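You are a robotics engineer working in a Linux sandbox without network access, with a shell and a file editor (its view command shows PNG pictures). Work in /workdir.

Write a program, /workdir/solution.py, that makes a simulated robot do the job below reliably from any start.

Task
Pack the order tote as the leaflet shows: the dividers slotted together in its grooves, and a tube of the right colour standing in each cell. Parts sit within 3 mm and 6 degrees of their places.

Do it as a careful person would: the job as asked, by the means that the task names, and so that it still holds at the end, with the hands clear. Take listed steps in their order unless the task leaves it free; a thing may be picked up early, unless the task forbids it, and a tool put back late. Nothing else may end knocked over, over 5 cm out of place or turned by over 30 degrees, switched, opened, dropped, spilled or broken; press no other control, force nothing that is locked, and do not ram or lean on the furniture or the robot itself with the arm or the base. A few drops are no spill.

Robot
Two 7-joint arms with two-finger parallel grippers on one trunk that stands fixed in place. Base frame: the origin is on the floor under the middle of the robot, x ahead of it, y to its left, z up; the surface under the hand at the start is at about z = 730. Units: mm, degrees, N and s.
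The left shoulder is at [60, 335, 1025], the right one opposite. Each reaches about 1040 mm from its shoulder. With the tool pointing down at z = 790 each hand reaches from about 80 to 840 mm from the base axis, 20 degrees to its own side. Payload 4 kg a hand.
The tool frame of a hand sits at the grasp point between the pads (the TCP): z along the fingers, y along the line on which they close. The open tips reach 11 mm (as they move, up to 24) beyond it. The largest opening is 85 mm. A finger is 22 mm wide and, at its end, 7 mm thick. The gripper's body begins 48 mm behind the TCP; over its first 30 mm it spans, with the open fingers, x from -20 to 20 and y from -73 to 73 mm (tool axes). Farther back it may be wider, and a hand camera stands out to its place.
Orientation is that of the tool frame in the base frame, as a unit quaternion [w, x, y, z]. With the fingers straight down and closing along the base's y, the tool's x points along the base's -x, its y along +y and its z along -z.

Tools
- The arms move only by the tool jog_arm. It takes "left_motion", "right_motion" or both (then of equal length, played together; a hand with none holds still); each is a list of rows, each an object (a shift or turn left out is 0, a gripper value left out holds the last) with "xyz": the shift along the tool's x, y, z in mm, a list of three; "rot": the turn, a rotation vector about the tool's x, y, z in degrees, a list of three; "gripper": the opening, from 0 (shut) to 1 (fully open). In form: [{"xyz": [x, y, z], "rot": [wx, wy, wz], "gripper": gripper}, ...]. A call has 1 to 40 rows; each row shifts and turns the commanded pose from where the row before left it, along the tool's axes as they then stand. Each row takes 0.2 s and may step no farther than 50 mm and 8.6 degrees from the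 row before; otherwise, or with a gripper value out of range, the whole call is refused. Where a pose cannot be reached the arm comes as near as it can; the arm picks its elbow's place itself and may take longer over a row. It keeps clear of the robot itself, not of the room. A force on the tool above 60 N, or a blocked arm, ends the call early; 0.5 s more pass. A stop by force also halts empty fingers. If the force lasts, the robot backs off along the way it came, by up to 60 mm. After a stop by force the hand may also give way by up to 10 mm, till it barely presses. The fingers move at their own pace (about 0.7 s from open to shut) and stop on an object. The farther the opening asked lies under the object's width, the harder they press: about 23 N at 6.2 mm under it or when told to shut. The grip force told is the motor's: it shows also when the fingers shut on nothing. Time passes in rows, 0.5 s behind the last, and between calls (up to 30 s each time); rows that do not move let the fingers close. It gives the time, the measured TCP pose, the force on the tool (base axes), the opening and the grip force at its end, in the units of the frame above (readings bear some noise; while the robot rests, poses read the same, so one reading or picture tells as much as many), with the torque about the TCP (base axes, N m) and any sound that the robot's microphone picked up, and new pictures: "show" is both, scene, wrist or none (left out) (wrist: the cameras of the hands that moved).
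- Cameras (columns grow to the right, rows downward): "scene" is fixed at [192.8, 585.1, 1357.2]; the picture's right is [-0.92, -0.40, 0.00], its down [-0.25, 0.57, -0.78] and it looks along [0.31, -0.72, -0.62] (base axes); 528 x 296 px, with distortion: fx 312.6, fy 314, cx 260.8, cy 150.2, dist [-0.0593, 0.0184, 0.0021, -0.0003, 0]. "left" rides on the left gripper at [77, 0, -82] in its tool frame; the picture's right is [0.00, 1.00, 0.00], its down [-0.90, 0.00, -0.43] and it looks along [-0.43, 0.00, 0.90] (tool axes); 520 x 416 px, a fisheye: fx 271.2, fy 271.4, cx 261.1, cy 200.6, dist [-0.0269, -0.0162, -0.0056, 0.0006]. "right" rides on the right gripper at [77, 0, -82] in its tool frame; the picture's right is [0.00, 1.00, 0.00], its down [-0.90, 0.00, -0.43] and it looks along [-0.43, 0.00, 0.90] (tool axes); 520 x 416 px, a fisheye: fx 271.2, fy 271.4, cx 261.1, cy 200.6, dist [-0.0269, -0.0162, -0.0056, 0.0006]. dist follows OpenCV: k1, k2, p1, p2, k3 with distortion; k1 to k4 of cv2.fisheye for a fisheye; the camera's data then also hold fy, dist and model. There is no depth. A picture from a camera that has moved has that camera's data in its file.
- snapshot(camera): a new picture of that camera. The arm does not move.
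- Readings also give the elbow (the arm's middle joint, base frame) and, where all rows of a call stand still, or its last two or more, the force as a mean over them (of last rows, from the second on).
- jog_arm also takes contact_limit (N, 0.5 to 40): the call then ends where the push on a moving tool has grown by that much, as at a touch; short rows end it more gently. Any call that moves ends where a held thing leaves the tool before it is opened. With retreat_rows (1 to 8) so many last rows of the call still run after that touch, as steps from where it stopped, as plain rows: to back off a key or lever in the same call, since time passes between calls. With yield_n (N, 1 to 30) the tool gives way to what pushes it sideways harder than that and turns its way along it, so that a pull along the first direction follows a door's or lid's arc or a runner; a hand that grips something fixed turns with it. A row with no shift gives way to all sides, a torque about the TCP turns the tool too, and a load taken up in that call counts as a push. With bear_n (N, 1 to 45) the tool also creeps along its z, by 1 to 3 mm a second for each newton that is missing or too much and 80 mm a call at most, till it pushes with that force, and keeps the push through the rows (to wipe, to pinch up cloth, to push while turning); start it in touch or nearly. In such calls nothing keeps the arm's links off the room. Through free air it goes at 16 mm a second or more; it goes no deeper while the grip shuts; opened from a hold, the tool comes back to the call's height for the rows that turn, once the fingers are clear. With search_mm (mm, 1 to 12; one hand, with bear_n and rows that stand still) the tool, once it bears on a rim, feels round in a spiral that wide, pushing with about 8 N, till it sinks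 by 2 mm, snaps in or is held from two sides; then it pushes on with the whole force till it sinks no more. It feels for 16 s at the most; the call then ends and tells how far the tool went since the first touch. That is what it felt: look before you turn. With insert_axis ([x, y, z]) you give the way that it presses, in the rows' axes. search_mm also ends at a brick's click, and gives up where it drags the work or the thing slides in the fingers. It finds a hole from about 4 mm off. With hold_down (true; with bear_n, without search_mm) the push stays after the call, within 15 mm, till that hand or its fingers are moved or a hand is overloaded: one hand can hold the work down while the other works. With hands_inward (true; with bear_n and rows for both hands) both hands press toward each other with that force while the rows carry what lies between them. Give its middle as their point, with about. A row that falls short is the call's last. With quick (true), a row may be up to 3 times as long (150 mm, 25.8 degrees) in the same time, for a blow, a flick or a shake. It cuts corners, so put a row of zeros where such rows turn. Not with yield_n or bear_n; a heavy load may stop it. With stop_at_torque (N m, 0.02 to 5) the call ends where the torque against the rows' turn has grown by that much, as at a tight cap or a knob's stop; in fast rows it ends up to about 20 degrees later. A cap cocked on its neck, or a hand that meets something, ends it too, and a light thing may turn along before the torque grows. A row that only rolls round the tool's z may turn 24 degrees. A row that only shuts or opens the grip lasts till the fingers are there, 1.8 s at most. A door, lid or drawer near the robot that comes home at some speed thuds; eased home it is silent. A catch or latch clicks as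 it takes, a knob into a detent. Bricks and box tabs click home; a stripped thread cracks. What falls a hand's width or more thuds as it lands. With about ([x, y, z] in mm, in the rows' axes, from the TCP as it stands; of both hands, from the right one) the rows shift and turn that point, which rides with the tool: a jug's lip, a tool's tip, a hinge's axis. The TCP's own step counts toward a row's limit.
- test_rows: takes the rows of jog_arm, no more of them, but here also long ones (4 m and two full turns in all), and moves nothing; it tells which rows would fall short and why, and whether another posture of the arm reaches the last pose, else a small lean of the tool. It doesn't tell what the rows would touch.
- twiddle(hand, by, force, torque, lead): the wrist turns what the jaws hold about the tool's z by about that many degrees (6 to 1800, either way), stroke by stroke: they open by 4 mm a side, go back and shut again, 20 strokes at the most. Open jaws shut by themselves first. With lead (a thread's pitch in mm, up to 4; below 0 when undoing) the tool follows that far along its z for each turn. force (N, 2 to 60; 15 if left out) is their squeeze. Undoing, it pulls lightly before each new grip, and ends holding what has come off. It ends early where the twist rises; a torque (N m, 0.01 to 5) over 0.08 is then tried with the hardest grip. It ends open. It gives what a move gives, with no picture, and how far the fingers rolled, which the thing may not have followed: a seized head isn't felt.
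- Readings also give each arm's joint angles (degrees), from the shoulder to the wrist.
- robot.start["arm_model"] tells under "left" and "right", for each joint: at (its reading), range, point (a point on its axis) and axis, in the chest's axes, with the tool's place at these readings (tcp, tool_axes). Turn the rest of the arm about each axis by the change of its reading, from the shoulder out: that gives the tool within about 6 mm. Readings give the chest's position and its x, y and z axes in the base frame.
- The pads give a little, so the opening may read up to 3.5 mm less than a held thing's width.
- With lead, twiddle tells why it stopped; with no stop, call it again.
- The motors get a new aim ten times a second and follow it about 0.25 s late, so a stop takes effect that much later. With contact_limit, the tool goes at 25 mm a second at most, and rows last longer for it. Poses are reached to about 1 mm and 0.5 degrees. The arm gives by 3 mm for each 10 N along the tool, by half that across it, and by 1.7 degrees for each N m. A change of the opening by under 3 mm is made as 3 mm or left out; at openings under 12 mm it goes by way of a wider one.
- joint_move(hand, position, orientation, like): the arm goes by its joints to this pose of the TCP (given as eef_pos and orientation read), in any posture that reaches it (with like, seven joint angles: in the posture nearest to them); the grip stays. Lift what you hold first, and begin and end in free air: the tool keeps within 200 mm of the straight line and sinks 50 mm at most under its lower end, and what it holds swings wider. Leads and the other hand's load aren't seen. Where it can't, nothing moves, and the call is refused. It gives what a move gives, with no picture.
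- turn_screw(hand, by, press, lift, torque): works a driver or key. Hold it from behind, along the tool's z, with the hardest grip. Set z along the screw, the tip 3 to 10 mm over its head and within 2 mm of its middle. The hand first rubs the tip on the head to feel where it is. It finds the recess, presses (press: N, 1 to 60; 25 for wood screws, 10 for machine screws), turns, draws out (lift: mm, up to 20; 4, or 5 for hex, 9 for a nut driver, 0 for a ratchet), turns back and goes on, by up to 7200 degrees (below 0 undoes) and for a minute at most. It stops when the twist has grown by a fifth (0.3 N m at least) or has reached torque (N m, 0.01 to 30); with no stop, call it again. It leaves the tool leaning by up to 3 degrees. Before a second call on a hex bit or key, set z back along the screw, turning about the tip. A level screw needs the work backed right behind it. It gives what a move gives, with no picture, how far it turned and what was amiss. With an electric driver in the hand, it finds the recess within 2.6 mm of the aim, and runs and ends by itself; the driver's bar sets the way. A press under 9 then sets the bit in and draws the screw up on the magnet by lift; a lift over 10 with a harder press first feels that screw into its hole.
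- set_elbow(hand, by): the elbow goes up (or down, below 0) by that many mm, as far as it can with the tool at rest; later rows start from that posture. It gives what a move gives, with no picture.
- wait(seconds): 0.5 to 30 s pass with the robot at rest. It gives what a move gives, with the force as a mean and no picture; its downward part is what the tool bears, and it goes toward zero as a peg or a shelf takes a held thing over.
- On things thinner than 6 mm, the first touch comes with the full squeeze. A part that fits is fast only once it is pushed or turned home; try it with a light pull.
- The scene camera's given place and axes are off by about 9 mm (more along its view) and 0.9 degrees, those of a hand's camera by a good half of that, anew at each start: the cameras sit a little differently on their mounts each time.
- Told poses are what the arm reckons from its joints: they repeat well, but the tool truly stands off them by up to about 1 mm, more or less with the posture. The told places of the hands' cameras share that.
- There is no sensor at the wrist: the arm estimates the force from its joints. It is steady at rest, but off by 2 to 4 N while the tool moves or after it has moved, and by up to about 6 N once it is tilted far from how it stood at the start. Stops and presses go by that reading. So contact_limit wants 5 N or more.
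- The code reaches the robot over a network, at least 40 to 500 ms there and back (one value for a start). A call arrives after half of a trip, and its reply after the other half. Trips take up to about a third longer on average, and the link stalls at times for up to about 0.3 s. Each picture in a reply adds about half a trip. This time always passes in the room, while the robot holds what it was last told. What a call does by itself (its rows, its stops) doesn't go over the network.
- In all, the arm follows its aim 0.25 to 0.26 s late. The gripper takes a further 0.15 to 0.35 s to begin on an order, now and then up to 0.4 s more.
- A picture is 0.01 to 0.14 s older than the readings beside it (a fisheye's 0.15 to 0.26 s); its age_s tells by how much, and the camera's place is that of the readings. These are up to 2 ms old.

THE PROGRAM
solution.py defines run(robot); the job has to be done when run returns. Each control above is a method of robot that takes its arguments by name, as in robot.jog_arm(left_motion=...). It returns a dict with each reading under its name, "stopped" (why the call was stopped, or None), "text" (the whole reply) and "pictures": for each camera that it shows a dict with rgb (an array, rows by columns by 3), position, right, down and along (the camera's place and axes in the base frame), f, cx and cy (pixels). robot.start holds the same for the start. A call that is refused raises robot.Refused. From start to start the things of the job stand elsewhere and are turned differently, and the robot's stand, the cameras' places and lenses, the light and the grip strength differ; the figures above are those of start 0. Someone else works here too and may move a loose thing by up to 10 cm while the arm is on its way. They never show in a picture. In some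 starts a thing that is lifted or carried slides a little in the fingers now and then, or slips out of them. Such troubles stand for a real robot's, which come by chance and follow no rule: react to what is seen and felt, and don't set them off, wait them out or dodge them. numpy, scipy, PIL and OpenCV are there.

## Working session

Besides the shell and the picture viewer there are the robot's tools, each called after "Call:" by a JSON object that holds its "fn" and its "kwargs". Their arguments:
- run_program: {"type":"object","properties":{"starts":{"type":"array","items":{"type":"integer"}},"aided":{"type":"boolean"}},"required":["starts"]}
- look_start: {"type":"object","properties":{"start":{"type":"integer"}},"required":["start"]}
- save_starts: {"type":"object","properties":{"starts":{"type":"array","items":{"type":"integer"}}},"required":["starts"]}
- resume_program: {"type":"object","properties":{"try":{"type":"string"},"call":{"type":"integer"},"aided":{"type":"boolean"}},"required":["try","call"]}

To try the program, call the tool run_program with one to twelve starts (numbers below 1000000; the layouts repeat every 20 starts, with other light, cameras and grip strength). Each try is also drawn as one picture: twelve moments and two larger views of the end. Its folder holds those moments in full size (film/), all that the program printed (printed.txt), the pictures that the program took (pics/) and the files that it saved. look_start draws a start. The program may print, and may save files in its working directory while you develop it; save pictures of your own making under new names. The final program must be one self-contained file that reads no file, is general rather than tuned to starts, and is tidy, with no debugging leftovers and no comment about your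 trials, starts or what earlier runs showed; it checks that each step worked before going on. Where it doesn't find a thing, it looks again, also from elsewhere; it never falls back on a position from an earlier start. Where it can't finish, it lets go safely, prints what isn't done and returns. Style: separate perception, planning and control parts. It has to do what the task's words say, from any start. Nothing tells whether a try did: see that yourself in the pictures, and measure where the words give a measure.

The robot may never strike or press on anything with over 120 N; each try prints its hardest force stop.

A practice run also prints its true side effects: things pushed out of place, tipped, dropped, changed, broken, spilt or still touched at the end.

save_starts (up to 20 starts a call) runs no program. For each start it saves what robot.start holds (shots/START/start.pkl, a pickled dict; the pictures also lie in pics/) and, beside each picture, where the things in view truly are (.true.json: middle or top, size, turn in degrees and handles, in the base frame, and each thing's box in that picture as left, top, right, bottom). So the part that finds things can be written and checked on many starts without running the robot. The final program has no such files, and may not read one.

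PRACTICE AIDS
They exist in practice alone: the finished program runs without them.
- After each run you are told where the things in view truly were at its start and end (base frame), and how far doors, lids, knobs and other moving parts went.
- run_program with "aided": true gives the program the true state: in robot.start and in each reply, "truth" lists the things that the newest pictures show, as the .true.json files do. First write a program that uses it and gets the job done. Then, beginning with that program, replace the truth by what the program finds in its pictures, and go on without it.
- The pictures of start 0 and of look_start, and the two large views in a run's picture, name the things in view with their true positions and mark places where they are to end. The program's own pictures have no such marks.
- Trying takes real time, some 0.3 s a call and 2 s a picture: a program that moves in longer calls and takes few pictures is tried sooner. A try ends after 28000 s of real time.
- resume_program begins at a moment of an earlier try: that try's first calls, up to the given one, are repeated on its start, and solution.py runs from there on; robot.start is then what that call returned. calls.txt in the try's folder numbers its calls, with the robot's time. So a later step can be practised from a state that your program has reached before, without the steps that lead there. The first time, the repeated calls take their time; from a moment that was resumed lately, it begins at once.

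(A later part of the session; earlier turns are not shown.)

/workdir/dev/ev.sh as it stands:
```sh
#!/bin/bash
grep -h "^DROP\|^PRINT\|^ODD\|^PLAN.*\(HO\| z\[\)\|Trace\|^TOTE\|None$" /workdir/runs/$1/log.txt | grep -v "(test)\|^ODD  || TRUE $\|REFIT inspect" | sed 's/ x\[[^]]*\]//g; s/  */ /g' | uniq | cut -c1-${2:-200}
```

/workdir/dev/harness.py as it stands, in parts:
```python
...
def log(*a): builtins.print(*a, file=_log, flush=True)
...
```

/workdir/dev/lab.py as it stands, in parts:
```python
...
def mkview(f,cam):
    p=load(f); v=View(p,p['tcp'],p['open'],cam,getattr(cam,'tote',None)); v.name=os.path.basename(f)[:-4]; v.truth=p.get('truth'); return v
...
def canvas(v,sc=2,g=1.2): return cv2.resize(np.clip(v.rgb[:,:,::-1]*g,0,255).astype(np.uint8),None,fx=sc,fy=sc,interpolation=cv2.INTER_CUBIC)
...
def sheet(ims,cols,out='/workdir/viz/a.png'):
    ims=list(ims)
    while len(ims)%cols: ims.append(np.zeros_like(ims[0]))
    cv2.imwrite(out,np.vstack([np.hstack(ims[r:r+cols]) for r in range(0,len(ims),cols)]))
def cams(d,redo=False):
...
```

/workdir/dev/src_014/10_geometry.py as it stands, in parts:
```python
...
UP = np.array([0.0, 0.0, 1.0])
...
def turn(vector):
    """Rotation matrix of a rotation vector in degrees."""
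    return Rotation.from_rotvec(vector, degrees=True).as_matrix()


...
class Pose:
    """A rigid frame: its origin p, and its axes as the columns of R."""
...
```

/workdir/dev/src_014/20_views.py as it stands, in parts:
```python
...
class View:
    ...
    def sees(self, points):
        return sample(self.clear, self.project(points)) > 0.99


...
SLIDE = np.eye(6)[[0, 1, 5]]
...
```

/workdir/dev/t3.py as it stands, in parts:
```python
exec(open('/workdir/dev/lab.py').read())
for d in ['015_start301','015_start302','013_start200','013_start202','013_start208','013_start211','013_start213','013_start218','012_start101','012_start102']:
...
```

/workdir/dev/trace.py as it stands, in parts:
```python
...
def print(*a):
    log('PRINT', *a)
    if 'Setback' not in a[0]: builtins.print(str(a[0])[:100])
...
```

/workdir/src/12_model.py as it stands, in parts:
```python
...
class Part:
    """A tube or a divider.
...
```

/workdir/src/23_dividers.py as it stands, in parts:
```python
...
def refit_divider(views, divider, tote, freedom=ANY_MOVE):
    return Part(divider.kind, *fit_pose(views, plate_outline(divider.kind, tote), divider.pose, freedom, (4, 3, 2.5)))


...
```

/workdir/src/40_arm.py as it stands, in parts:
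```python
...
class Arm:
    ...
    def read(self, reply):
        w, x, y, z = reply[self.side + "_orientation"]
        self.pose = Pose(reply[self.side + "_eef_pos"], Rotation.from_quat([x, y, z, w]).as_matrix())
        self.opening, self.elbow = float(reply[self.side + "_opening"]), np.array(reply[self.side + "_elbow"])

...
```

Call:
{"fn": "run_program", "kwargs": {"starts": [400,402,405,411,413,418], "aided": true}}

```text
start 400: the program ran to its end; ended at 525 s after 251 calls; force stops 0; side effects: none; picture: runs/016_start400/film.png
truly, at the start (base frame, mm): long divider middle [360.0, -325.0, 763.0], turned -90.0 degrees; long divider middle [495.0, -325.0, 763.0], turned -90.0 degrees; short divider middle [315.0, -325.0, 763.0], turned -90.0 degrees; short divider middle [405.0, -325.0, 763.0], turned -90.0 degrees; short divider middle [450.0, -325.0, 763.0], turned -90.0 degrees; red capped tube middle [510.0, 225.0, 777.0], turned -42.0 degrees; red capped tube middle [370.0, 226.0, 777.0], turned -55.0 degrees; blue capped tube middle [369.0, 88.0, 777.0], turned -34.0 degrees; green capped tube middle [369.0, 156.0, 777.0], turned -77.0 degrees; yellow capped tube middle [442.0, 89.0, 777.0], turned -70.0 degrees; red capped tube middle [440.0, 160.0, 777.0], turned -91.0 degrees; blue capped tube middle [512.0, 90.0, 777.0], turned -108.0 degrees; blue capped tube middle [510.0, 159.0, 777.0], turned -73.0 degrees; yellow capped tube middle [300.0, 224.0, 777.0], turned -118.0 degrees; yellow capped tube middle [440.0, 224.0, 777.0], turned -69.0 degrees; red capped tube middle [299.0, 90.0, 777.0], turned -67.0 degrees
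truly, at the end (base frame, mm): long divider middle [420.0, -74.0, 767.0], turned -90.0 degrees; long divider middle [462.0, -74.0, 767.0], turned -90.0 degrees; short divider middle [441.0, -116.0, 767.0], turned 180.0 degrees; short divider middle [440.0, -32.0, 767.0], turned 0.0 degrees; short divider middle [441.0, -74.0, 767.0], turned 180.0 degrees; red capped tube middle [510.0, 225.0, 777.0], turned -42.0 degrees; red capped tube middle [370.0, 226.0, 777.0], turned -55.0 degrees; blue capped tube middle [369.0, 88.0, 777.0], turned -34.0 degrees; green capped tube middle [368.0, 156.0, 777.0], turned -77.0 degrees; yellow capped tube middle [442.0, 89.0, 777.0], turned -70.0 degrees; red capped tube middle [440.0, 160.0, 777.0], turned -91.0 degrees; blue capped tube middle [512.0, 90.0, 777.0], turned -108.0 degrees; blue capped tube middle [510.0, 159.0, 777.0], turned -73.0 degrees; yellow capped tube middle [300.0, 224.0, 777.0], turned -118.0 degrees; yellow capped tube middle [440.0, 224.0, 777.0], turned -69.0 degrees; red capped tube middle [299.0, 90.0, 777.0], turned -67.0 degrees
The tote is packed.

start 402: the program ran to its end; ended at 480 s after 191 calls; force stops 0; side effects: none; picture: runs/016_start402/film.png
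truly, at the start (base frame, mm): long divider middle [410.0, -225.0, 763.0], turned -90.0 degrees; long divider middle [545.0, -225.0, 763.0], turned -90.0 degrees; short divider middle [365.0, -225.0, 763.0], turned -90.0 degrees; short divider middle [455.0, -225.0, 763.0], turned -90.0 degrees; short divider middle [500.0, -225.0, 763.0], turned -90.0 degrees; red capped tube middle [646.0, 288.0, 768.0], turned 111.0 degrees; red capped tube middle [420.0, 326.0, 777.0], turned -55.0 degrees; blue capped tube middle [419.0, 188.0, 777.0], turned -34.0 degrees; green capped tube middle [419.0, 256.0, 777.0], turned -77.0 degrees; yellow capped tube middle [492.0, 189.0, 777.0], turned -70.0 degrees; red capped tube middle [490.0, 260.0, 777.0], turned -91.0 degrees; blue capped tube middle [562.0, 190.0, 777.0], turned -108.0 degrees; blue capped tube middle [560.0, 259.0, 777.0], turned -73.0 degrees; yellow capped tube middle [350.0, 324.0, 777.0], turned -118.0 degrees; yellow capped tube middle [490.0, 324.0, 777.0], turned -69.0 degrees; red capped tube middle [349.0, 190.0, 777.0], turned -67.0 degrees
truly, at the end (base frame, mm): long divider middle [511.0, 25.0, 767.0], turned -90.0 degrees; long divider middle [575.0, -222.0, 750.0], turned -90.0 degrees; short divider middle [365.0, -225.0, 763.0], turned -90.0 degrees; short divider middle [455.0, -225.0, 763.0], turned -90.0 degrees; short divider middle [500.0, -225.0, 763.0], turned -90.0 degrees; red capped tube middle [646.0, 288.0, 768.0], turned 111.0 degrees; red capped tube middle [420.0, 326.0, 777.0], turned -55.0 degrees; blue capped tube middle [419.0, 188.0, 777.0], turned -34.0 degrees; green capped tube middle [419.0, 256.0, 777.0], turned -77.0 degrees; yellow capped tube middle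 [492.0, 189.0, 777.0], turned -70.0 degrees; red capped tube middle [490.0, 260.0, 777.0], turned -91.0 degrees; blue capped tube middle [562.0, 190.0, 777.0], turned -108.0 degrees; blue capped tube middle [560.0, 259.0, 777.0], turned -73.0 degrees; yellow capped tube middle [350.0, 324.0, 777.0], turned -118.0 degrees; yellow capped tube middle [490.0, 324.0, 777.0], turned -69.0 degrees; red capped tube middle [349.0, 190.0, 777.0], turned -67.0 degrees
Stopped: a long divider could not be brought into its place.
Not finished. Still to be packed: long divider, short divider, short divider, short divider.

start 405: the program ran to its end; ended at 607 s after 294 calls; force stops 0; side effects: none; picture: runs/016_start405/film.png
truly, at the start (base frame, mm): long divider middle [360.0, -275.0, 763.0], turned -90.0 degrees; long divider middle [495.0, -275.0, 763.0], turned -90.0 degrees; short divider middle [315.0, -275.0, 763.0], turned -90.0 degrees; short divider middle [405.0, -275.0, 763.0], turned -90.0 degrees; short divider middle [450.0, -275.0, 763.0], turned -90.0 degrees; red capped tube middle [537.0, 272.0, 777.0], turned 164.0 degrees; red capped tube middle [370.0, 276.0, 777.0], turned -55.0 degrees; blue capped tube middle [369.0, 138.0, 777.0], turned -34.0 degrees; green capped tube middle [369.0, 206.0, 777.0], turned -77.0 degrees; yellow capped tube middle [442.0, 139.0, 777.0], turned -70.0 degrees; red capped tube middle [440.0, 210.0, 777.0], turned -91.0 degrees; blue capped tube middle [512.0, 140.0, 777.0], turned -108.0 degrees; blue capped tube middle [510.0, 209.0, 777.0], turned -73.0 degrees; yellow capped tube middle [300.0, 274.0, 777.0], turned -118.0 degrees; yellow capped tube middle [451.0, 278.0, 777.0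], turned -73.0 degrees; red capped tube middle [299.0, 140.0, 777.0], turned -67.0 degrees
truly, at the end (base frame, mm): long divider middle [462.0, -26.0, 767.0], turned -91.0 degrees; long divider middle [420.0, -25.0, 767.0], turned 89.0 degrees; short divider middle [440.0, -67.0, 767.0], turned 180.0 degrees; short divider middle [441.0, 17.0, 767.0], turned -1.0 degrees; short divider middle [441.0, -26.0, 767.0], turned 180.0 degrees; red capped tube middle [537.0, 272.0, 777.0], turned 164.0 degrees; red capped tube middle [370.0, 276.0, 777.0], turned -55.0 degrees; blue capped tube middle [369.0, 138.0, 777.0], turned -34.0 degrees; green capped tube middle [368.0, 206.0, 777.0], turned -77.0 degrees; yellow capped tube middle [441.0, 139.0, 777.0], turned -70.0 degrees; red capped tube middle [440.0, 210.0, 777.0], turned -91.0 degrees; blue capped tube middle [512.0, 140.0, 777.0], turned -108.0 degrees; blue capped tube middle [510.0, 209.0, 777.0], turned -73.0 degrees; yellow capped tube middle [300.0, 275.0, 777.0], turned -118.0 degrees; yellow capped tube middle [451.0, 278.0, 777.0], turned -73.0 degrees; red capped tube middle [299.0, 140.0, 777.0], turned -67.0 degrees
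The tote is packed.

start 411: the program ran to its end; ended at 558 s after 230 calls; force stops 0; side effects: none; picture: runs/016_start411/film.png
truly, at the start (base frame, mm): long divider middle [460.0, -175.0, 763.0], turned -90.0 degrees; long divider middle [595.0, -175.0, 763.0], turned -90.0 degrees; short divider middle [415.0, -175.0, 763.0], turned -90.0 degrees; short divider middle [505.0, -175.0, 763.0], turned -90.0 degrees; short divider middle [550.0, -175.0, 763.0], turned -90.0 degrees; red capped tube middle [610.0, 375.0, 777.0], turned -42.0 degrees; red capped tube middle [470.0, 376.0, 777.0], turned -55.0 degrees; blue capped tube middle [469.0, 238.0, 777.0], turned -34.0 degrees; green capped tube middle [469.0, 306.0, 777.0], turned -77.0 degrees; yellow capped tube middle [542.0, 239.0, 777.0], turned -70.0 degrees; red capped tube middle [540.0, 310.0, 777.0], turned -91.0 degrees; blue capped tube middle [612.0, 240.0, 777.0], turned -108.0 degrees; blue capped tube middle [610.0, 309.0, 777.0], turned -73.0 degrees; yellow capped tube middle [400.0, 374.0, 777.0], turned -118.0 degrees; yellow capped tube middle [540.0, 374.0, 777.0], turned -69.0 degrees; red capped tube middle [399.0, 240.0, 777.0], turned -67.0 degrees
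truly, at the end (base frame, mm): long divider middle [519.0, 75.0, 767.0], turned 90.0 degrees; long divider middle [561.0, 75.0, 767.0], turned -90.0 degrees; short divider middle [540.0, 74.0, 767.0], turned 0.0 degrees; short divider middle [539.0, 116.0, 767.0], turned 0.0 degrees; short divider middle [540.0, 33.0, 767.0], turned 0.0 degrees; red capped tube middle [610.0, 375.0, 777.0], turned -42.0 degrees; red capped tube middle [469.0, 376.0, 777.0], turned -55.0 degrees; blue capped tube middle [469.0, 238.0, 777.0], turned -34.0 degrees; green capped tube middle [468.0, 307.0, 777.0], turned -77.0 degrees; yellow capped tube middle [541.0, 239.0, 777.0], turned -70.0 degrees; red capped tube middle [540.0, 310.0, 777.0], turned -91.0 degrees; blue capped tube middle [611.0, 240.0, 777.0], turned -108.0 degrees; blue capped tube middle [610.0, 309.0, 777.0], turned -73.0 degrees; yellow capped tube middle [400.0, 375.0, 777.0], turned -118.0 degrees; yellow capped tube middle [540.0, 374.0, 777.0], turned -69.0 degrees; red capped tube middle [398.0, 240.0, 777.0], turned -67.0 degrees
The tote is packed.

start 413: the program ran to its end; ended at 920 s after 382 calls; force stops 0; side effects: none; picture: runs/016_start413/film.png
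truly, at the start (base frame, mm): long divider middle [360.0, -225.0, 763.0], turned -90.0 degrees; long divider middle [495.0, -225.0, 763.0], turned -90.0 degrees; short divider middle [315.0, -225.0, 763.0], turned -90.0 degrees; short divider middle [405.0, -225.0, 763.0], turned -90.0 degrees; short divider middle [450.0, -225.0, 763.0], turned -90.0 degrees; red capped tube middle [613.0, 279.0, 768.0], turned 84.0 degrees; red capped tube middle [370.0, 326.0, 777.0], turned -55.0 degrees; blue capped tube middle [369.0, 188.0, 777.0], turned -34.0 degrees; green capped tube middle [369.0, 256.0, 777.0], turned -77.0 degrees; yellow capped tube middle [432.0, 158.0, 777.0], turned 46.0 degrees; red capped tube middle [440.0, 260.0, 777.0], turned -91.0 degrees; blue capped tube middle [512.0, 190.0, 777.0], turned -108.0 degrees; blue capped tube middle [510.0, 259.0, 777.0], turned -73.0 degrees; yellow capped tube middle [300.0, 324.0, 777.0], turned -118.0 degrees; yellow capped tube middle [440.0, 324.0, 777.0], turned -69.0 degrees; red capped tube middle [299.0, 190.0, 777.0], turned -67.0 degrees
truly, at the end (base frame, mm): long divider middle [461.0, 26.0, 767.0], turned -90.0 degrees; long divider middle [474.0, -225.0, 757.0], turned -90.0 degrees; short divider middle [315.0, -225.0, 763.0], turned -90.0 degrees; short divider middle [405.0, -225.0, 763.0], turned -90.0 degrees; short divider middle [449.0, -225.0, 763.0], turned -90.0 degrees; red capped tube middle [613.0, 279.0, 768.0], turned 84.0 degrees; red capped tube middle [370.0, 326.0, 777.0], turned -55.0 degrees; blue capped tube middle [369.0, 188.0, 777.0], turned -34.0 degrees; green capped tube middle [369.0, 256.0, 777.0], turned -77.0 degrees; yellow capped tube middle [432.0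, 158.0, 777.0], turned 46.0 degrees; red capped tube middle [440.0, 260.0, 777.0], turned -91.0 degrees; blue capped tube middle [512.0, 190.0, 777.0], turned -108.0 degrees; blue capped tube middle [510.0, 259.0, 777.0], turned -73.0 degrees; yellow capped tube middle [300.0, 324.0, 777.0], turned -118.0 degrees; yellow capped tube middle [440.0, 324.0, 777.0], turned -69.0 degrees; red capped tube middle [299.0, 190.0, 777.0], turned -67.0 degrees
Stopped: a long divider could not be brought into its place.
Not finished. Still to be packed: long divider, short divider, short divider, short divider.

start 418: the program ran to its end; ended at 548 s after 257 calls; force stops 0; side effects: none; picture: runs/016_start418/film.png
truly, at the start (base frame, mm): long divider middle [410.0, -375.0, 763.0], turned -90.0 degrees; long divider middle [545.0, -375.0, 763.0], turned -90.0 degrees; short divider middle [365.0, -375.0, 763.0], turned -90.0 degrees; short divider middle [455.0, -375.0, 763.0], turned -90.0 degrees; short divider middle [500.0, -375.0, 763.0], turned -90.0 degrees; red capped tube middle [560.0, 175.0, 777.0], turned -42.0 degrees; red capped tube middle [420.0, 176.0, 777.0], turned -55.0 degrees; blue capped tube middle [419.0, 38.0, 777.0], turned -34.0 degrees; green capped tube middle [419.0, 106.0, 777.0], turned -77.0 degrees; yellow capped tube middle [492.0, 39.0, 777.0], turned -70.0 degrees; red capped tube middle [490.0, 110.0, 777.0], turned -91.0 degrees; blue capped tube middle [562.0, 40.0, 777.0], turned -108.0 degrees; blue capped tube middle [560.0, 109.0, 777.0], turned -73.0 degrees; yellow capped tube middle [350.0, 174.0, 777.0], turned -118.0 degrees; yellow capped tube middle [490.0, 174.0, 777.0], turned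 -69.0 degrees; red capped tube middle [349.0, 40.0, 777.0], turned -67.0 degrees
truly, at the end (base frame, mm): long divider middle [510.0, -123.0, 767.0], turned -90.0 degrees; long divider middle [453.0, -121.0, 780.0], turned 108.0 degrees; short divider middle [365.0, -375.0, 763.0], turned -90.0 degrees; short divider middle [455.0, -375.0, 763.0], turned -90.0 degrees; short divider middle [500.0, -375.0, 763.0], turned -90.0 degrees; red capped tube middle [560.0, 175.0, 777.0], turned -42.0 degrees; red capped tube middle [420.0, 176.0, 777.0], turned -55.0 degrees; blue capped tube middle [419.0, 38.0, 777.0], turned -34.0 degrees; green capped tube middle [419.0, 106.0, 777.0], turned -77.0 degrees; yellow capped tube middle [492.0, 39.0, 777.0], turned -70.0 degrees; red capped tube middle [490.0, 110.0, 777.0], turned -91.0 degrees; blue capped tube middle [562.0, 40.0, 777.0], turned -108.0 degrees; blue capped tube middle [560.0, 109.0, 777.0], turned -73.0 degrees; yellow capped tube middle [350.0, 174.0, 777.0], turned -118.0 degrees; yellow capped tube middle [490.0, 174.0, 777.0], turned -69.0 degrees; red capped tube middle [349.0, 40.0, 777.0], turned -67.0 degrees
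Stopped: a long divider could not be brought into its place.
Not finished. Still to be packed: long divider, short divider, short divider, short divider.
```

```bash
cd /workdir && for s in 402 413 418; do echo == $s; dev/ev.sh 016_start$s 210 | awk '!seen[$0]++' | head -16; done; python3 dev/t_elbow.py 016_start400 016_start402 016_start405 016_start411 016_start413 016_start418; grep -c set_elbow runs/016*/log.txt | tr '\n' ' '; grep -h -B1 -m3 set_elbow runs/016_start411/log.txt | cut -c1-160
```

```text
== 402
DROP long divider row 0 [ 535. -153. 863.]
ODD || TRUE long[ 575. -222. 750.] t115 y-90
ODD long[ 574.3 -223. 749.1] z[0.92, -0.0, -0.38] m0.93 || TRUE long[ 575. -222. 750.] t115 y-90
PRINT Setback: no long divider can be taken.
ODD long[ 574.7 -222.7 749.8] z[0.93, 0.0, -0.38] m0.94 || TRUE long[ 575. -222. 750.] t115 y-90
ODD long[ 574.7 -222.7 749.9] z[0.92, 0.0, -0.39] m0.95; short[ 500. -224.7 763. ] m0.59 || TRUE long[ 575. -222. 750.] t115 y-90
ODD long[ 574.6 -223.2 749.5] z[0.93, -0.0, -0.38] m0.93 || TRUE long[ 575. -222. 750.] t115 y-90
ODD long[ 574.6 -222.7 749.3] z[0.93, 0.0, -0.37] m0.96 || TRUE long[ 575. -222. 750.] t115 y-90
ODD long[ 574.9 -222.4 749.9] z[0.92, 0.0, -0.39] m0.95 || TRUE long[ 575. -222. 750.] t115 y-90
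ODD long[ 574.7 -222.7 749.5] z[0.93, -0.0, -0.38] m0.95 || TRUE long[ 575. -222. 750.] t115 y-90
ODD long[ 574.8 -222.6 749.5] z[0.93, -0.0, -0.37] m0.95 || TRUE long[ 575. -222. 750.] t115 y-90
ODD long[ 575. -222.8 749.5] z[0.92, -0.0, -0.39] m0.94 || TRUE long[ 575. -222. 750.] t115 y-90
ODD long[ 574.9 -222.6 749.7] z[0.93, -0.0, -0.38] m0.94 || TRUE long[ 575. -222. 750.] t115 y-90
ODD long[ 574.8 -222.9 749.4] z[0.93, -0.0, -0.37] m0.95 || TRUE long[ 575. -222. 750.] t115 y-90
PRINT Stopped: a long divider could not be brought into its place.
PRINT Not finished. Still to be packed: long divider, short divider, short divider, short divider.
== 413
DROP long divider row 2 [475. -83. 862.]
ODD || TRUE long[ 474. -225. 757.] t76 y-90; short[ 449. -225. 763.] t5 y-90
ODD long[ 475.3 -225.9 754.3] z[-0.98, -0.01, 0.18] m0.73 || TRUE long[ 474. -225. 757.] t76 y-90; short[ 449. -225. 763.] t5 y-90
PLAN -1 long[ 475.3 -225.9 754.3] z[-0.98, -0.01, 0.18] m0.73 -> long [-21. 0. -2.] open 59 grip [-74. -14. -24.] HO [420. 144.9 960. ]
REFIT pick long[ 475.3 -225.9 754.3] z[-0.98, -0.01, 0.18] m0.73 => None
PRINT Setback: a long divider is not where it was.
ODD || TRUE long[ 474. -225. 757.] t76 y-90; short[ 449. -225. 763.] t4 y-90
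ODD short[ 475.2 -247.2 753.7] z[0.98, -0.02, -0.2] m0.49; long[ 467.4 -224.8 772.3] z[-0.91, -0.0, 0.41] m0.49 || TRUE long[ 474. -225. 757.] t76 y-90; short[ 449. -225. 763.] t4 y-90
PLAN -1 long[ 467.4 -224.8 772.3] z[-0.91, -0.0, 0.41] m0.49 -> long [-21. 0. -2.] open 59 grip [-56. -14. -24.] HO [420. 145. 960.]
REFIT pick long[ 467.4 -224.8 772.3] z[-0.91, -0.0, 0.41] m0.49 => None
ODD short[ 475.2 -247.2 753.7] z[0.98, -0.02, -0.2] m0.49 || TRUE long[ 474. -225. 757.] t76 y-90; short[ 449. -225. 763.] t4 y-90
ODD long[ 473.9 -225.9 755.7] z[-0.98, -0.0, 0.2] m0.66; short[ 465.8 -221.9 784.7] z[-0.15, 0.39, 0.91] m0.50 || TRUE long[ 474. -225. 757.] t76 y-90; short[ 449. -225. 763.] t4 y-90
PLAN -1 long[ 473.9 -225.9 755.7] z[-0.98, -0.0, 0.2] m0.66 -> long [-21. 0. -2.] open 59 grip [-74. -14. -24.] HO [420. 144.9 960. ]
REFIT pick long[ 473.9 -225.9 755.7] z[-0.98, -0.0, 0.2] m0.66 => None
ODD short[ 465.8 -221.9 784.7] z[-0.15, 0.39, 0.91] m0.50 || TRUE long[ 474. -225. 757.] t76 y-90; short[ 449. -225. 763.] t4 y-90
ODD long[ 472.2 -226. 758.2] z[-1.0, 0.02, 0.1] m0.65 || TRUE long[ 474. -225. 757.] t76 y-90; short[ 449. -225. 763.] t4 y-90
== 418
DROP long divider row 0 [ 536. -303. 863.]
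ODD || TRUE long[ 524. -375. 758.] t75 y-90; short[ 499. -375. 763.] t4 y-90
ODD long[ 525.3 -375.3 756.1] z[-0.97, -0.01, 0.24] m0.62; short[ 497.7 -374.5 763. ] m0.57 || TRUE long[ 524. -375. 758.] t75 y-90; short[ 499. -375. 763.] t4 y-90
PLAN -1 long[ 525.3 -375.3 756.1] z[-0.97, -0.01, 0.24] m0.62 -> long [-21. 0. -2.] open 59 grip [-74. -14. -24.] HO [420. -4.2 960. ]
REFIT pick long[ 525.3 -375.3 756.1] z[-0.97, -0.01, 0.24] m0.62 => None
PRINT Setback: a long divider is not where it was.
ODD short[ 497.7 -374.5 763. ] m0.57 || TRUE long[ 524. -375. 758.] t75 y-90; short[ 499. -375. 763.] t4 y-90
ODD short[ 500.7 -374.6 757.2] z[0.23, 0.01, -0.97] m0.60 || TRUE long[ 524. -375. 758.] t75 y-90; short[ 499. -375. 763.] t4 y-90
ODD short[ 500.7 -374.6 757.2] z[0.23, 0.01, -0.97] m0.60; long[ 524.8 -376.8 757.4] z[-0.96, -0.01, 0.27] m0.80 || TRUE long[ 524. -375. 758.] t75 y-90; short[ 499. -375. 763.] t4 y-90
PLAN -1 long[ 524.8 -376.8 757.4] z[-0.96, -0.01, 0.27] m0.80 -> long [-21. 0. -2.] open 59 grip [-74. -14. -24.] HO [420. -4. 960.]
REFIT hand_over long[420.4 -4.1 935.9] z[0.0, 0.0, 1.0] m0.51 => None
DROP long divider row 12 [ 470. -123. 856.]
ODD short[ 500.7 -374.6 757.2] z[0.23, 0.01, -0.97] m0.60; long[ 454.1 -120.7 780.7] z[-0.81, -0.39, 0.43] m0.96 || TRUE long[ 454. -121. 780.] t63 y107
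PLAN -1 long[ 454.1 -120.7 780.7] z[-0.81, -0.39, 0.43] m0.96 -> long [-21. 0. -2.] open 59 grip [ 56. -14. -24.] HO [420. -3.9 960. ]
PRINT Setback: the fingers met something on their way to a long divider.
ODD short[ 500.7 -374.6 757.2] z[0.23, 0.01, -0.97] m0.60; long[ 453.6 -121.6 780.8] z[-0.81, -0.4, 0.43] m0.99 || TRUE long[ 453. -121. 780.] t63 y107
016_start400 1 swivel pct [-16.  -5.  11.  19.  20.] Ey 419.0 | 016_start400 -1 swivel pct [-21. -19.  -2.  10.  13.] Ey 450.0 | 
016_start402 1 swivel pct [-17.  -8.   5.  12.  14.] Ey 443.0 | 016_start402 -1 swivel pct [-23.  -8.   3.  11.  19.] Ey 417.0 | 
016_start405 1 swivel pct [-13.  -2.  10.  16.  21.] Ey 440.0 | 016_start405 -1 swivel pct [-21. -12.   5.  19.  26.] Ey 442.0 | 
016_start411 1 swivel pct [-19. -16.   2.  12.  12.] Ey 463.0 | 016_start411 -1 swivel pct [-19. -15.   4.  23.  31.] Ey 404.0 | 
016_start413 1 swivel pct [-20.  -6.   6.  17.  23.] Ey 534.0 | 016_start413 -1 swivel pct [-28. -12.   4.  16.  26.] Ey 463.0 | 
016_start418 1 swivel pct [-20.  -8.   3.  15.  21.] Ey 357.0 | 016_start418 -1 swivel pct [-27. -22.   3.  19.  31.] Ey 508.0 | 
runs/016_start400/log.txt:9 runs/016_start402/log.txt:1 runs/016_start405/log.txt:11 runs/016_start411/log.txt:3 runs/016_start413/log.txt:12 runs/016_start418/log.txt:10   #65 r t168 [450.3 -24.4 894.5] y-150 [23. -9.  0.] o84.7 F [-1.  2. -1.] J [  6  28 -29 112  -5  24   4] E [ 257 -314 1396] PIC inspect 
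  #66 r set_elbow t170 [450.2 -24.4 894.5] y-150 [23. -9.  0.] o84.7 F [ 0.  2. -1.] J [ 13  27 -20 112 -17  24  14] E [ 244 -294 1402]  
--
INSPECT [540.  75. 793.]
  #129 r set_elbow t314 [546.5 -78.  863.5] y-60  o0.0 F [-1.  1.  1.] J [ 16  44 -20  79  16  60  81] E [ 341 -255 1329]  
--
  #202 r t489 [437.7 -16.6 908. ] y167 [56. 20. -0.] o48.0 F [-0.  2. -2.] J [-12  50 -31 100 -45  56   9] E [ 371 -404 1299]  
  #203 r set_elbow t491 [438.2 -16.7 907.4] y167 [56. 21. -0.] o48.0 F [ 1.  3. -2.] J [  9  45   3 101 -64  74  23] E [ 354 -288 1323]  
```

```bash
cd /workdir && grep -h "REFIT hand_over" runs/016*/log.txt | cut -c1-120 | sed 's/ z\[.*\] m/ m/'; grep -B7 -m2 "PRINT Setback: the fingers met" runs/016_start418/log.txt | cut -c1-180| sed 's/  */ /g'; dev/ev.sh 016_start418 150 | grep -v ODD | tail -12;  cat > dev/t4.py <<'E'
exec(open('/workdir/dev/lab.py').read())
ims=[]
for d in sys.argv[1:]:
    C=cams(d); fs=sorted(glob.glob(f'/workdir/runs/{d}/v*_hand_over.pkl'))[:2]
    for f in fs:
        v=mkview(f,C[os.path.basename(f)[5]]); ims.append((canvas(v,1),np.repeat((v.card*255).astype(np.uint8)[...,None],3,2)))
sheet([a[:300,60:460] for a,b in ims]+[b[:300,60:460] for a,b in ims],4)
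E
rm -f viz/a.png; python3 dev/t4.py 016_start418 016_start405
```

```text
REFIT hand_over long[418.8  93.7 935.7] m0.56 => [-1.2 -2.4  0.2] m0.59
REFIT hand_over short[420.4  75.5 936. ] m0.57
REFIT hand_over long[420.4  -4.1 935.9] m0.51 => None
PLAN -1 long[ 454.1 -120.7 780.7] z[-0.81, -0.39, 0.43] x[-0.27, 0.91, 0.3] m0.96 -> long [-21. 0. -2.] open 59 grip [ 56. -14. -24.] HO [420. -3.9 960. ]
 #156 r t340 [479.2 -55.2 885.6] y-69 [ 8. 31. -0.] o59.2 F [ 0. -3. -1.] J [ 18 54 -10 61 -11 91 88] E [ 385 -232 1274] PIC pick 
REFIT pick long[ 454.1 -120.7 780.7] z[-0.81, -0.39, 0.43] x[-0.27, 0.91, 0.3] m0.96 => [1.4 0.1 0. ] m0.52
 #157 r t340 [479.5 -55.4 885.8] y-69 [ 8. 31. -0.] o59.2 F [ 1. -3. -1.] J [ 18 54 -10 60 -11 92 88] E [ 386 -233 1272] 
 #158 r t342 [464.6 -63.2 849.7] y-69 [ 8. 31. -0.] o59.2 F [-0. -3. -1.] J [ 17 54 -11 67 -11 85 90] E [ 389 -236 1270] 
 #159 r t344 [450.4 -70.1 817.8] y-69 [ 8. 31. -0.] o59.2 F [ 1. -2. 2.] J [ 16 55 -11 73 -10 78 91] E [ 392 -240 1267] STOP row 10 (right hand): the force on the tool chan
 #160 r t345 [479.9 -55.3 885.6] y-69 [ 7. 31. -0.] o59.2 F [-0. -1. -2.] J [ 17 54 -12 60 -10 92 87] E [ 388 -235 1271] 
PRINT Setback: the fingers met something on their way to a long divider.
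--
 #167 r t362 [ 496.2 -126.8 903.9] y168 [ 8. 28. -0.] o59.2 F [ 1. -2. -2.] J [ 24 49 19 66 -26 94 -16] E [ 354 -204 1298] 
 #168 r t365 [478.2 -55.8 886.3] y111 [ 8. 32. -0.] o59.2 F [ 1. -2. -1.] J [ 35 56 31 61 -38 100 -74] E [ 349 -135 1260] PIC pick 
REFIT pick long[ 453.6 -121.6 780.8] z[-0.81, -0.4, 0.43] x[-0.28, 0.91, 0.31] m0.99 => [ 1.8 -0.3 0. ] m0.74
 #169 r t366 [478.2 -56.1 886.7] y112 [ 8. 31. -0.] o59.2 F [ 0. -2. -1.] J [ 35 55 30 62 -37 100 -73] E [ 348 -135 1261] 
 #170 r t367 [463.5 -63.9 850.4] y112 [ 8. 31. -0.] o59.2 F [ 1. -1. 0.] J [ 36 56 30 68 -37 94 -70] E [ 347 -131 1259] 
 #171 r t369 [449.7 -70.5 819. ] y112 [ 8. 31. -0.] o59.2 F [ 2. -2. 1.] J [ 36 57 29 74 -38 88 -67] E [ 348 -127 1254] STOP row 10 (right hand): the force on the tool chan
 #172 r t370 [478.2 -56.2 886. ] y112 [ 7. 31. -0.] o59.2 F [ 2. -2. 1.] J [ 35 55 29 61 -36 100 -74] E [ 349 -137 1262] 
PRINT Setback: the fingers met something on their way to a long divider.
PLAN -1 long[ 453. -121.4 780.5] z[-0.81, -0.39, 0.43] m0.96 -> long [-21. 0. -2.] open 59 grip [ 56. -14. -24.] HO [420. -4.3 960. ]
PRINT Setback: the fingers met something on their way to a long divider.
PLAN -1 long[ 453.7 -121.6 781.2] z[-0.8, -0.4, 0.44] m0.99 -> long [-21. 0. -2.] open 59 grip [ 56. -14. -24.] HO [420. -4.5 960. ]
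PRINT Setback: the fingers met something on their way to a long divider.
PLAN -1 long[ 453.6 -120.9 780.9] z[-0.82, -0.4, 0.42] m0.96 -> long [-21. 0. -2.] open 59 grip [ 56. -14. -24.] HO [420. -3.9 960. ]
PRINT Setback: the fingers met something on their way to a long divider.
PLAN -1 long[ 453.6 -121.1 781.2] z[-0.81, -0.4, 0.43] m0.98 -> long [-21. 0. -2.] open 59 grip [ 56. -14. -24.] HO [420. -4. 960.]
PRINT Setback: the fingers met something on their way to a long divider.
PLAN -1 long[ 453.9 -121.4 780.8] z[-0.81, -0.4, 0.43] m0.99 -> long [-21. 0. -2.] open 59 grip [ 56. -14. -24.] HO [420. -4. 960.]
PRINT Setback: the fingers met something on their way to a long divider.
PRINT Stopped: a long divider could not be brought into its place.
PRINT Not finished. Still to be packed: long divider, short divider, short divider, short divider.
```

View /workdir/viz/a.png

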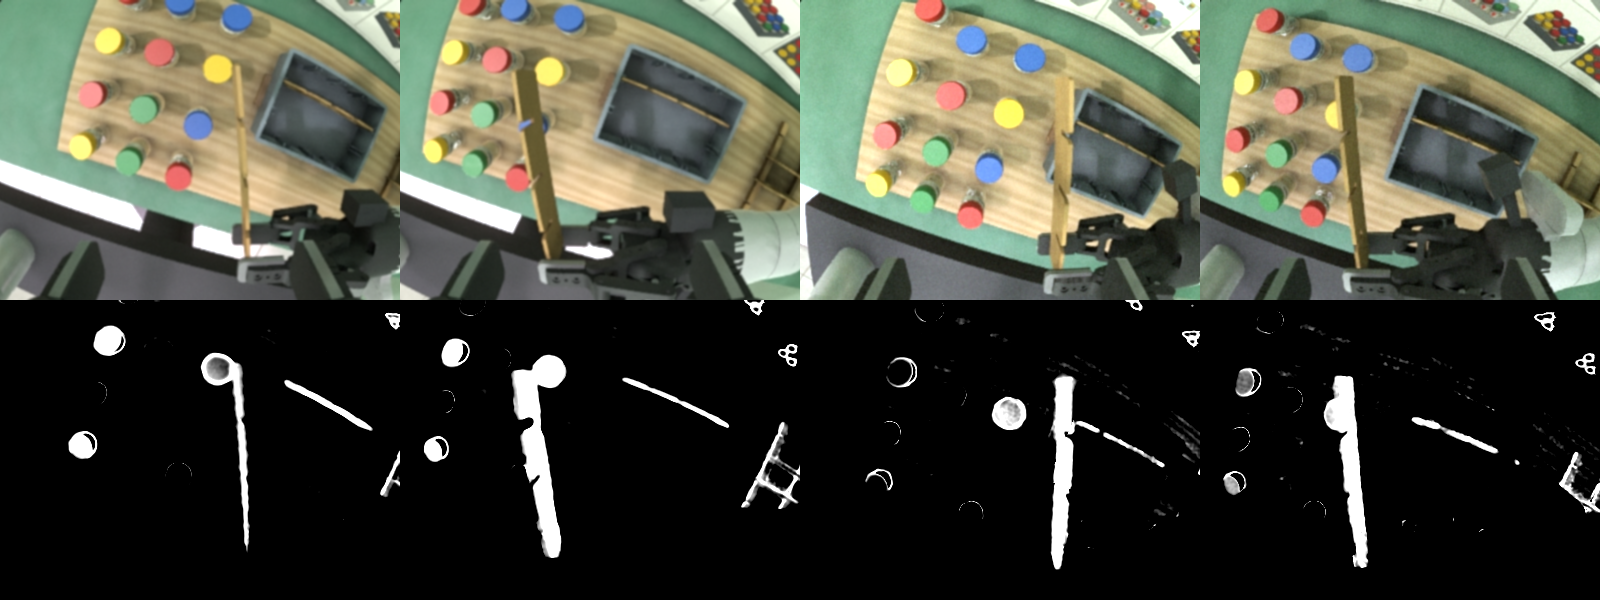

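```bash
cd /workdir && cat >> dev/lab.py <<'E'
def inspections(d):
    """(point, side, views, truth) for each inspect of a run"""
    C=cams(d); out=[]; cur=None
    for l in open(f'/workdir/runs/{d}/log.txt'):
        if l.startswith('INSPECT'): cur=(np.array(l[l.index('[')+1:l.index(']')].split(),float),[]); 
        m=re.match(r'\s+#(\d+) ([lr]) .*PIC inspect',l)
        if m and cur: cur[1].append('/workdir/runs/%s/v%03d_%s_inspect.pkl'%(d,int(m[1]),m[2]))
        if l.startswith('SCENE') and cur and cur[1]: out.append((cur[0],os.path.basename(cur[1][0]).split('_')[1],cur[1])); cur=None
    for p,side,fs in out: yield p,C[side],fs
E
cat > dev/t5.py <<'E'
exec(open('/workdir/dev/lab.py').read())
pos=[];neg=[]
for d in sys.argv[1:]:
    n=0
    for p,cam,fs in inspections(d):
        tote=cam.tote
        if abs(p[1]-tote.p[1]+250)>190: continue
        n+=1
        if n>7: break
        vs=[mkview(f,cam) for f in fs]; tr=[t for v in vs for t in (v.truth or []) if 'div' in t['name']]
        for k,kind in enumerate(['short','long','short','short','long']):
            P=Part(kind,Pose(tote.p+[-125+45*k,-250,-6],turn(90*UP)))
            if np.linalg.norm((P.middle-p)[:2])>125 or sum(bool(v.sees(P.middle)) for v in vs)<3: continue
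            there=any(np.linalg.norm(np.array(t['centre'])-P.middle)<4 for t in tr)
            r=refit_divider(vs,P,tote,SLIDE); (pos if there else neg).append(round(r.merit*(np.linalg.norm(r.middle-P.middle)<5),2))
print('there',sorted(map(float,pos))[:25],len(pos)); print('gone',sorted(map(float,neg))[::-1][:15],len(neg))
E
python3 dev/t5.py 016_start400 016_start402 016_start405 016_start411 016_start413 016_start418
```

```text
there [0.57, 0.58, 0.61, 0.62, 0.62, 0.62, 0.62, 0.63, 0.63, 0.64, 0.64, 0.64, 0.65, 0.65, 0.65, 0.65, 0.65, 0.65, 0.66, 0.66, 0.66, 0.67, 0.68, 0.68, 0.68] 62
gone [0.47, 0.44, 0.43, 0.22, 0.22, 0.22, 0.2, 0.17, 0.16, 0.16, 0.14, 0.14, 0.13, 0.13, 0.12] 35
```

```bash
cd /workdir && ls && ls src dev runs | head -120 && wc -l src/*
```

```text
__pycache__
dev
pics
runs
shots
solution.py
src
start0
viz
dev:
ba.py
ba2.py
base.py
build.sh
cal9.pkl
cfg.py
drops.py
ed.py
ev.sh
geo.py
harness.py
lab.py
mont.py
proto.py
proto2.py
sb.sh
src_012
src_014
st.py
stub.py
survey.py
t1.py
t2.py
t3.py
t4.py
t5.py
t_a.py
t_div.py
t_elbow.py
t_fall.py
t_leaf.py
t_plan.py
t_tubes.py
trace.py
truth.py

runs:
002_start1
003_start0
004_start0
005_start0
006_start0
007_start1
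007_start2
007_start3
007_start4
007_start5
007_start6
008_start10
008_start11
008_start12
008_start13
008_start14
008_start15
008_start16
008_start17
008_start18
008_start19
008_start7
008_start8
009_start1
009_start11
009_start13
009_start16
009_start17
009_start18
009_start19
009_start2
009_start3
009_start5
009_start8
009_start9
010_start0
011_start0
011_start9
012_start101
012_start102
012_start103
012_start104
012_start105
012_start106
012_start107
012_start108
012_start118
012_start119
013_start200
013_start202
013_start208
013_start211
013_start213
013_start218
014_start301
014_start302
015_start301
015_start302
016_start400
016_start402
016_start405
016_start411
016_start413
016_start418

src:
00_head.py
01_setback.py
05_parts.py
10_geometry.py
12_model.py
20_views.py
21_tote.py
22_tubes.py
23_dividers.py
24_leaflet.py
25_observe.py
30_reach.py
32_plans.py
40_arm.py
41_packer.py
   17 src/00_head.py
   12 src/01_setback.py
   19 src/05_parts.py
   95 src/10_geometry.py
  235 src/12_model.py
  222 src/20_views.py
  108 src/21_tote.py
  162 src/22_tubes.py
  161 src/23_dividers.py
   78 src/24_leaflet.py
   59 src/25_observe.py
   72 src/30_reach.py
  333 src/32_plans.py
  110 src/40_arm.py
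  371 src/41_packer.py
 2054 total
```

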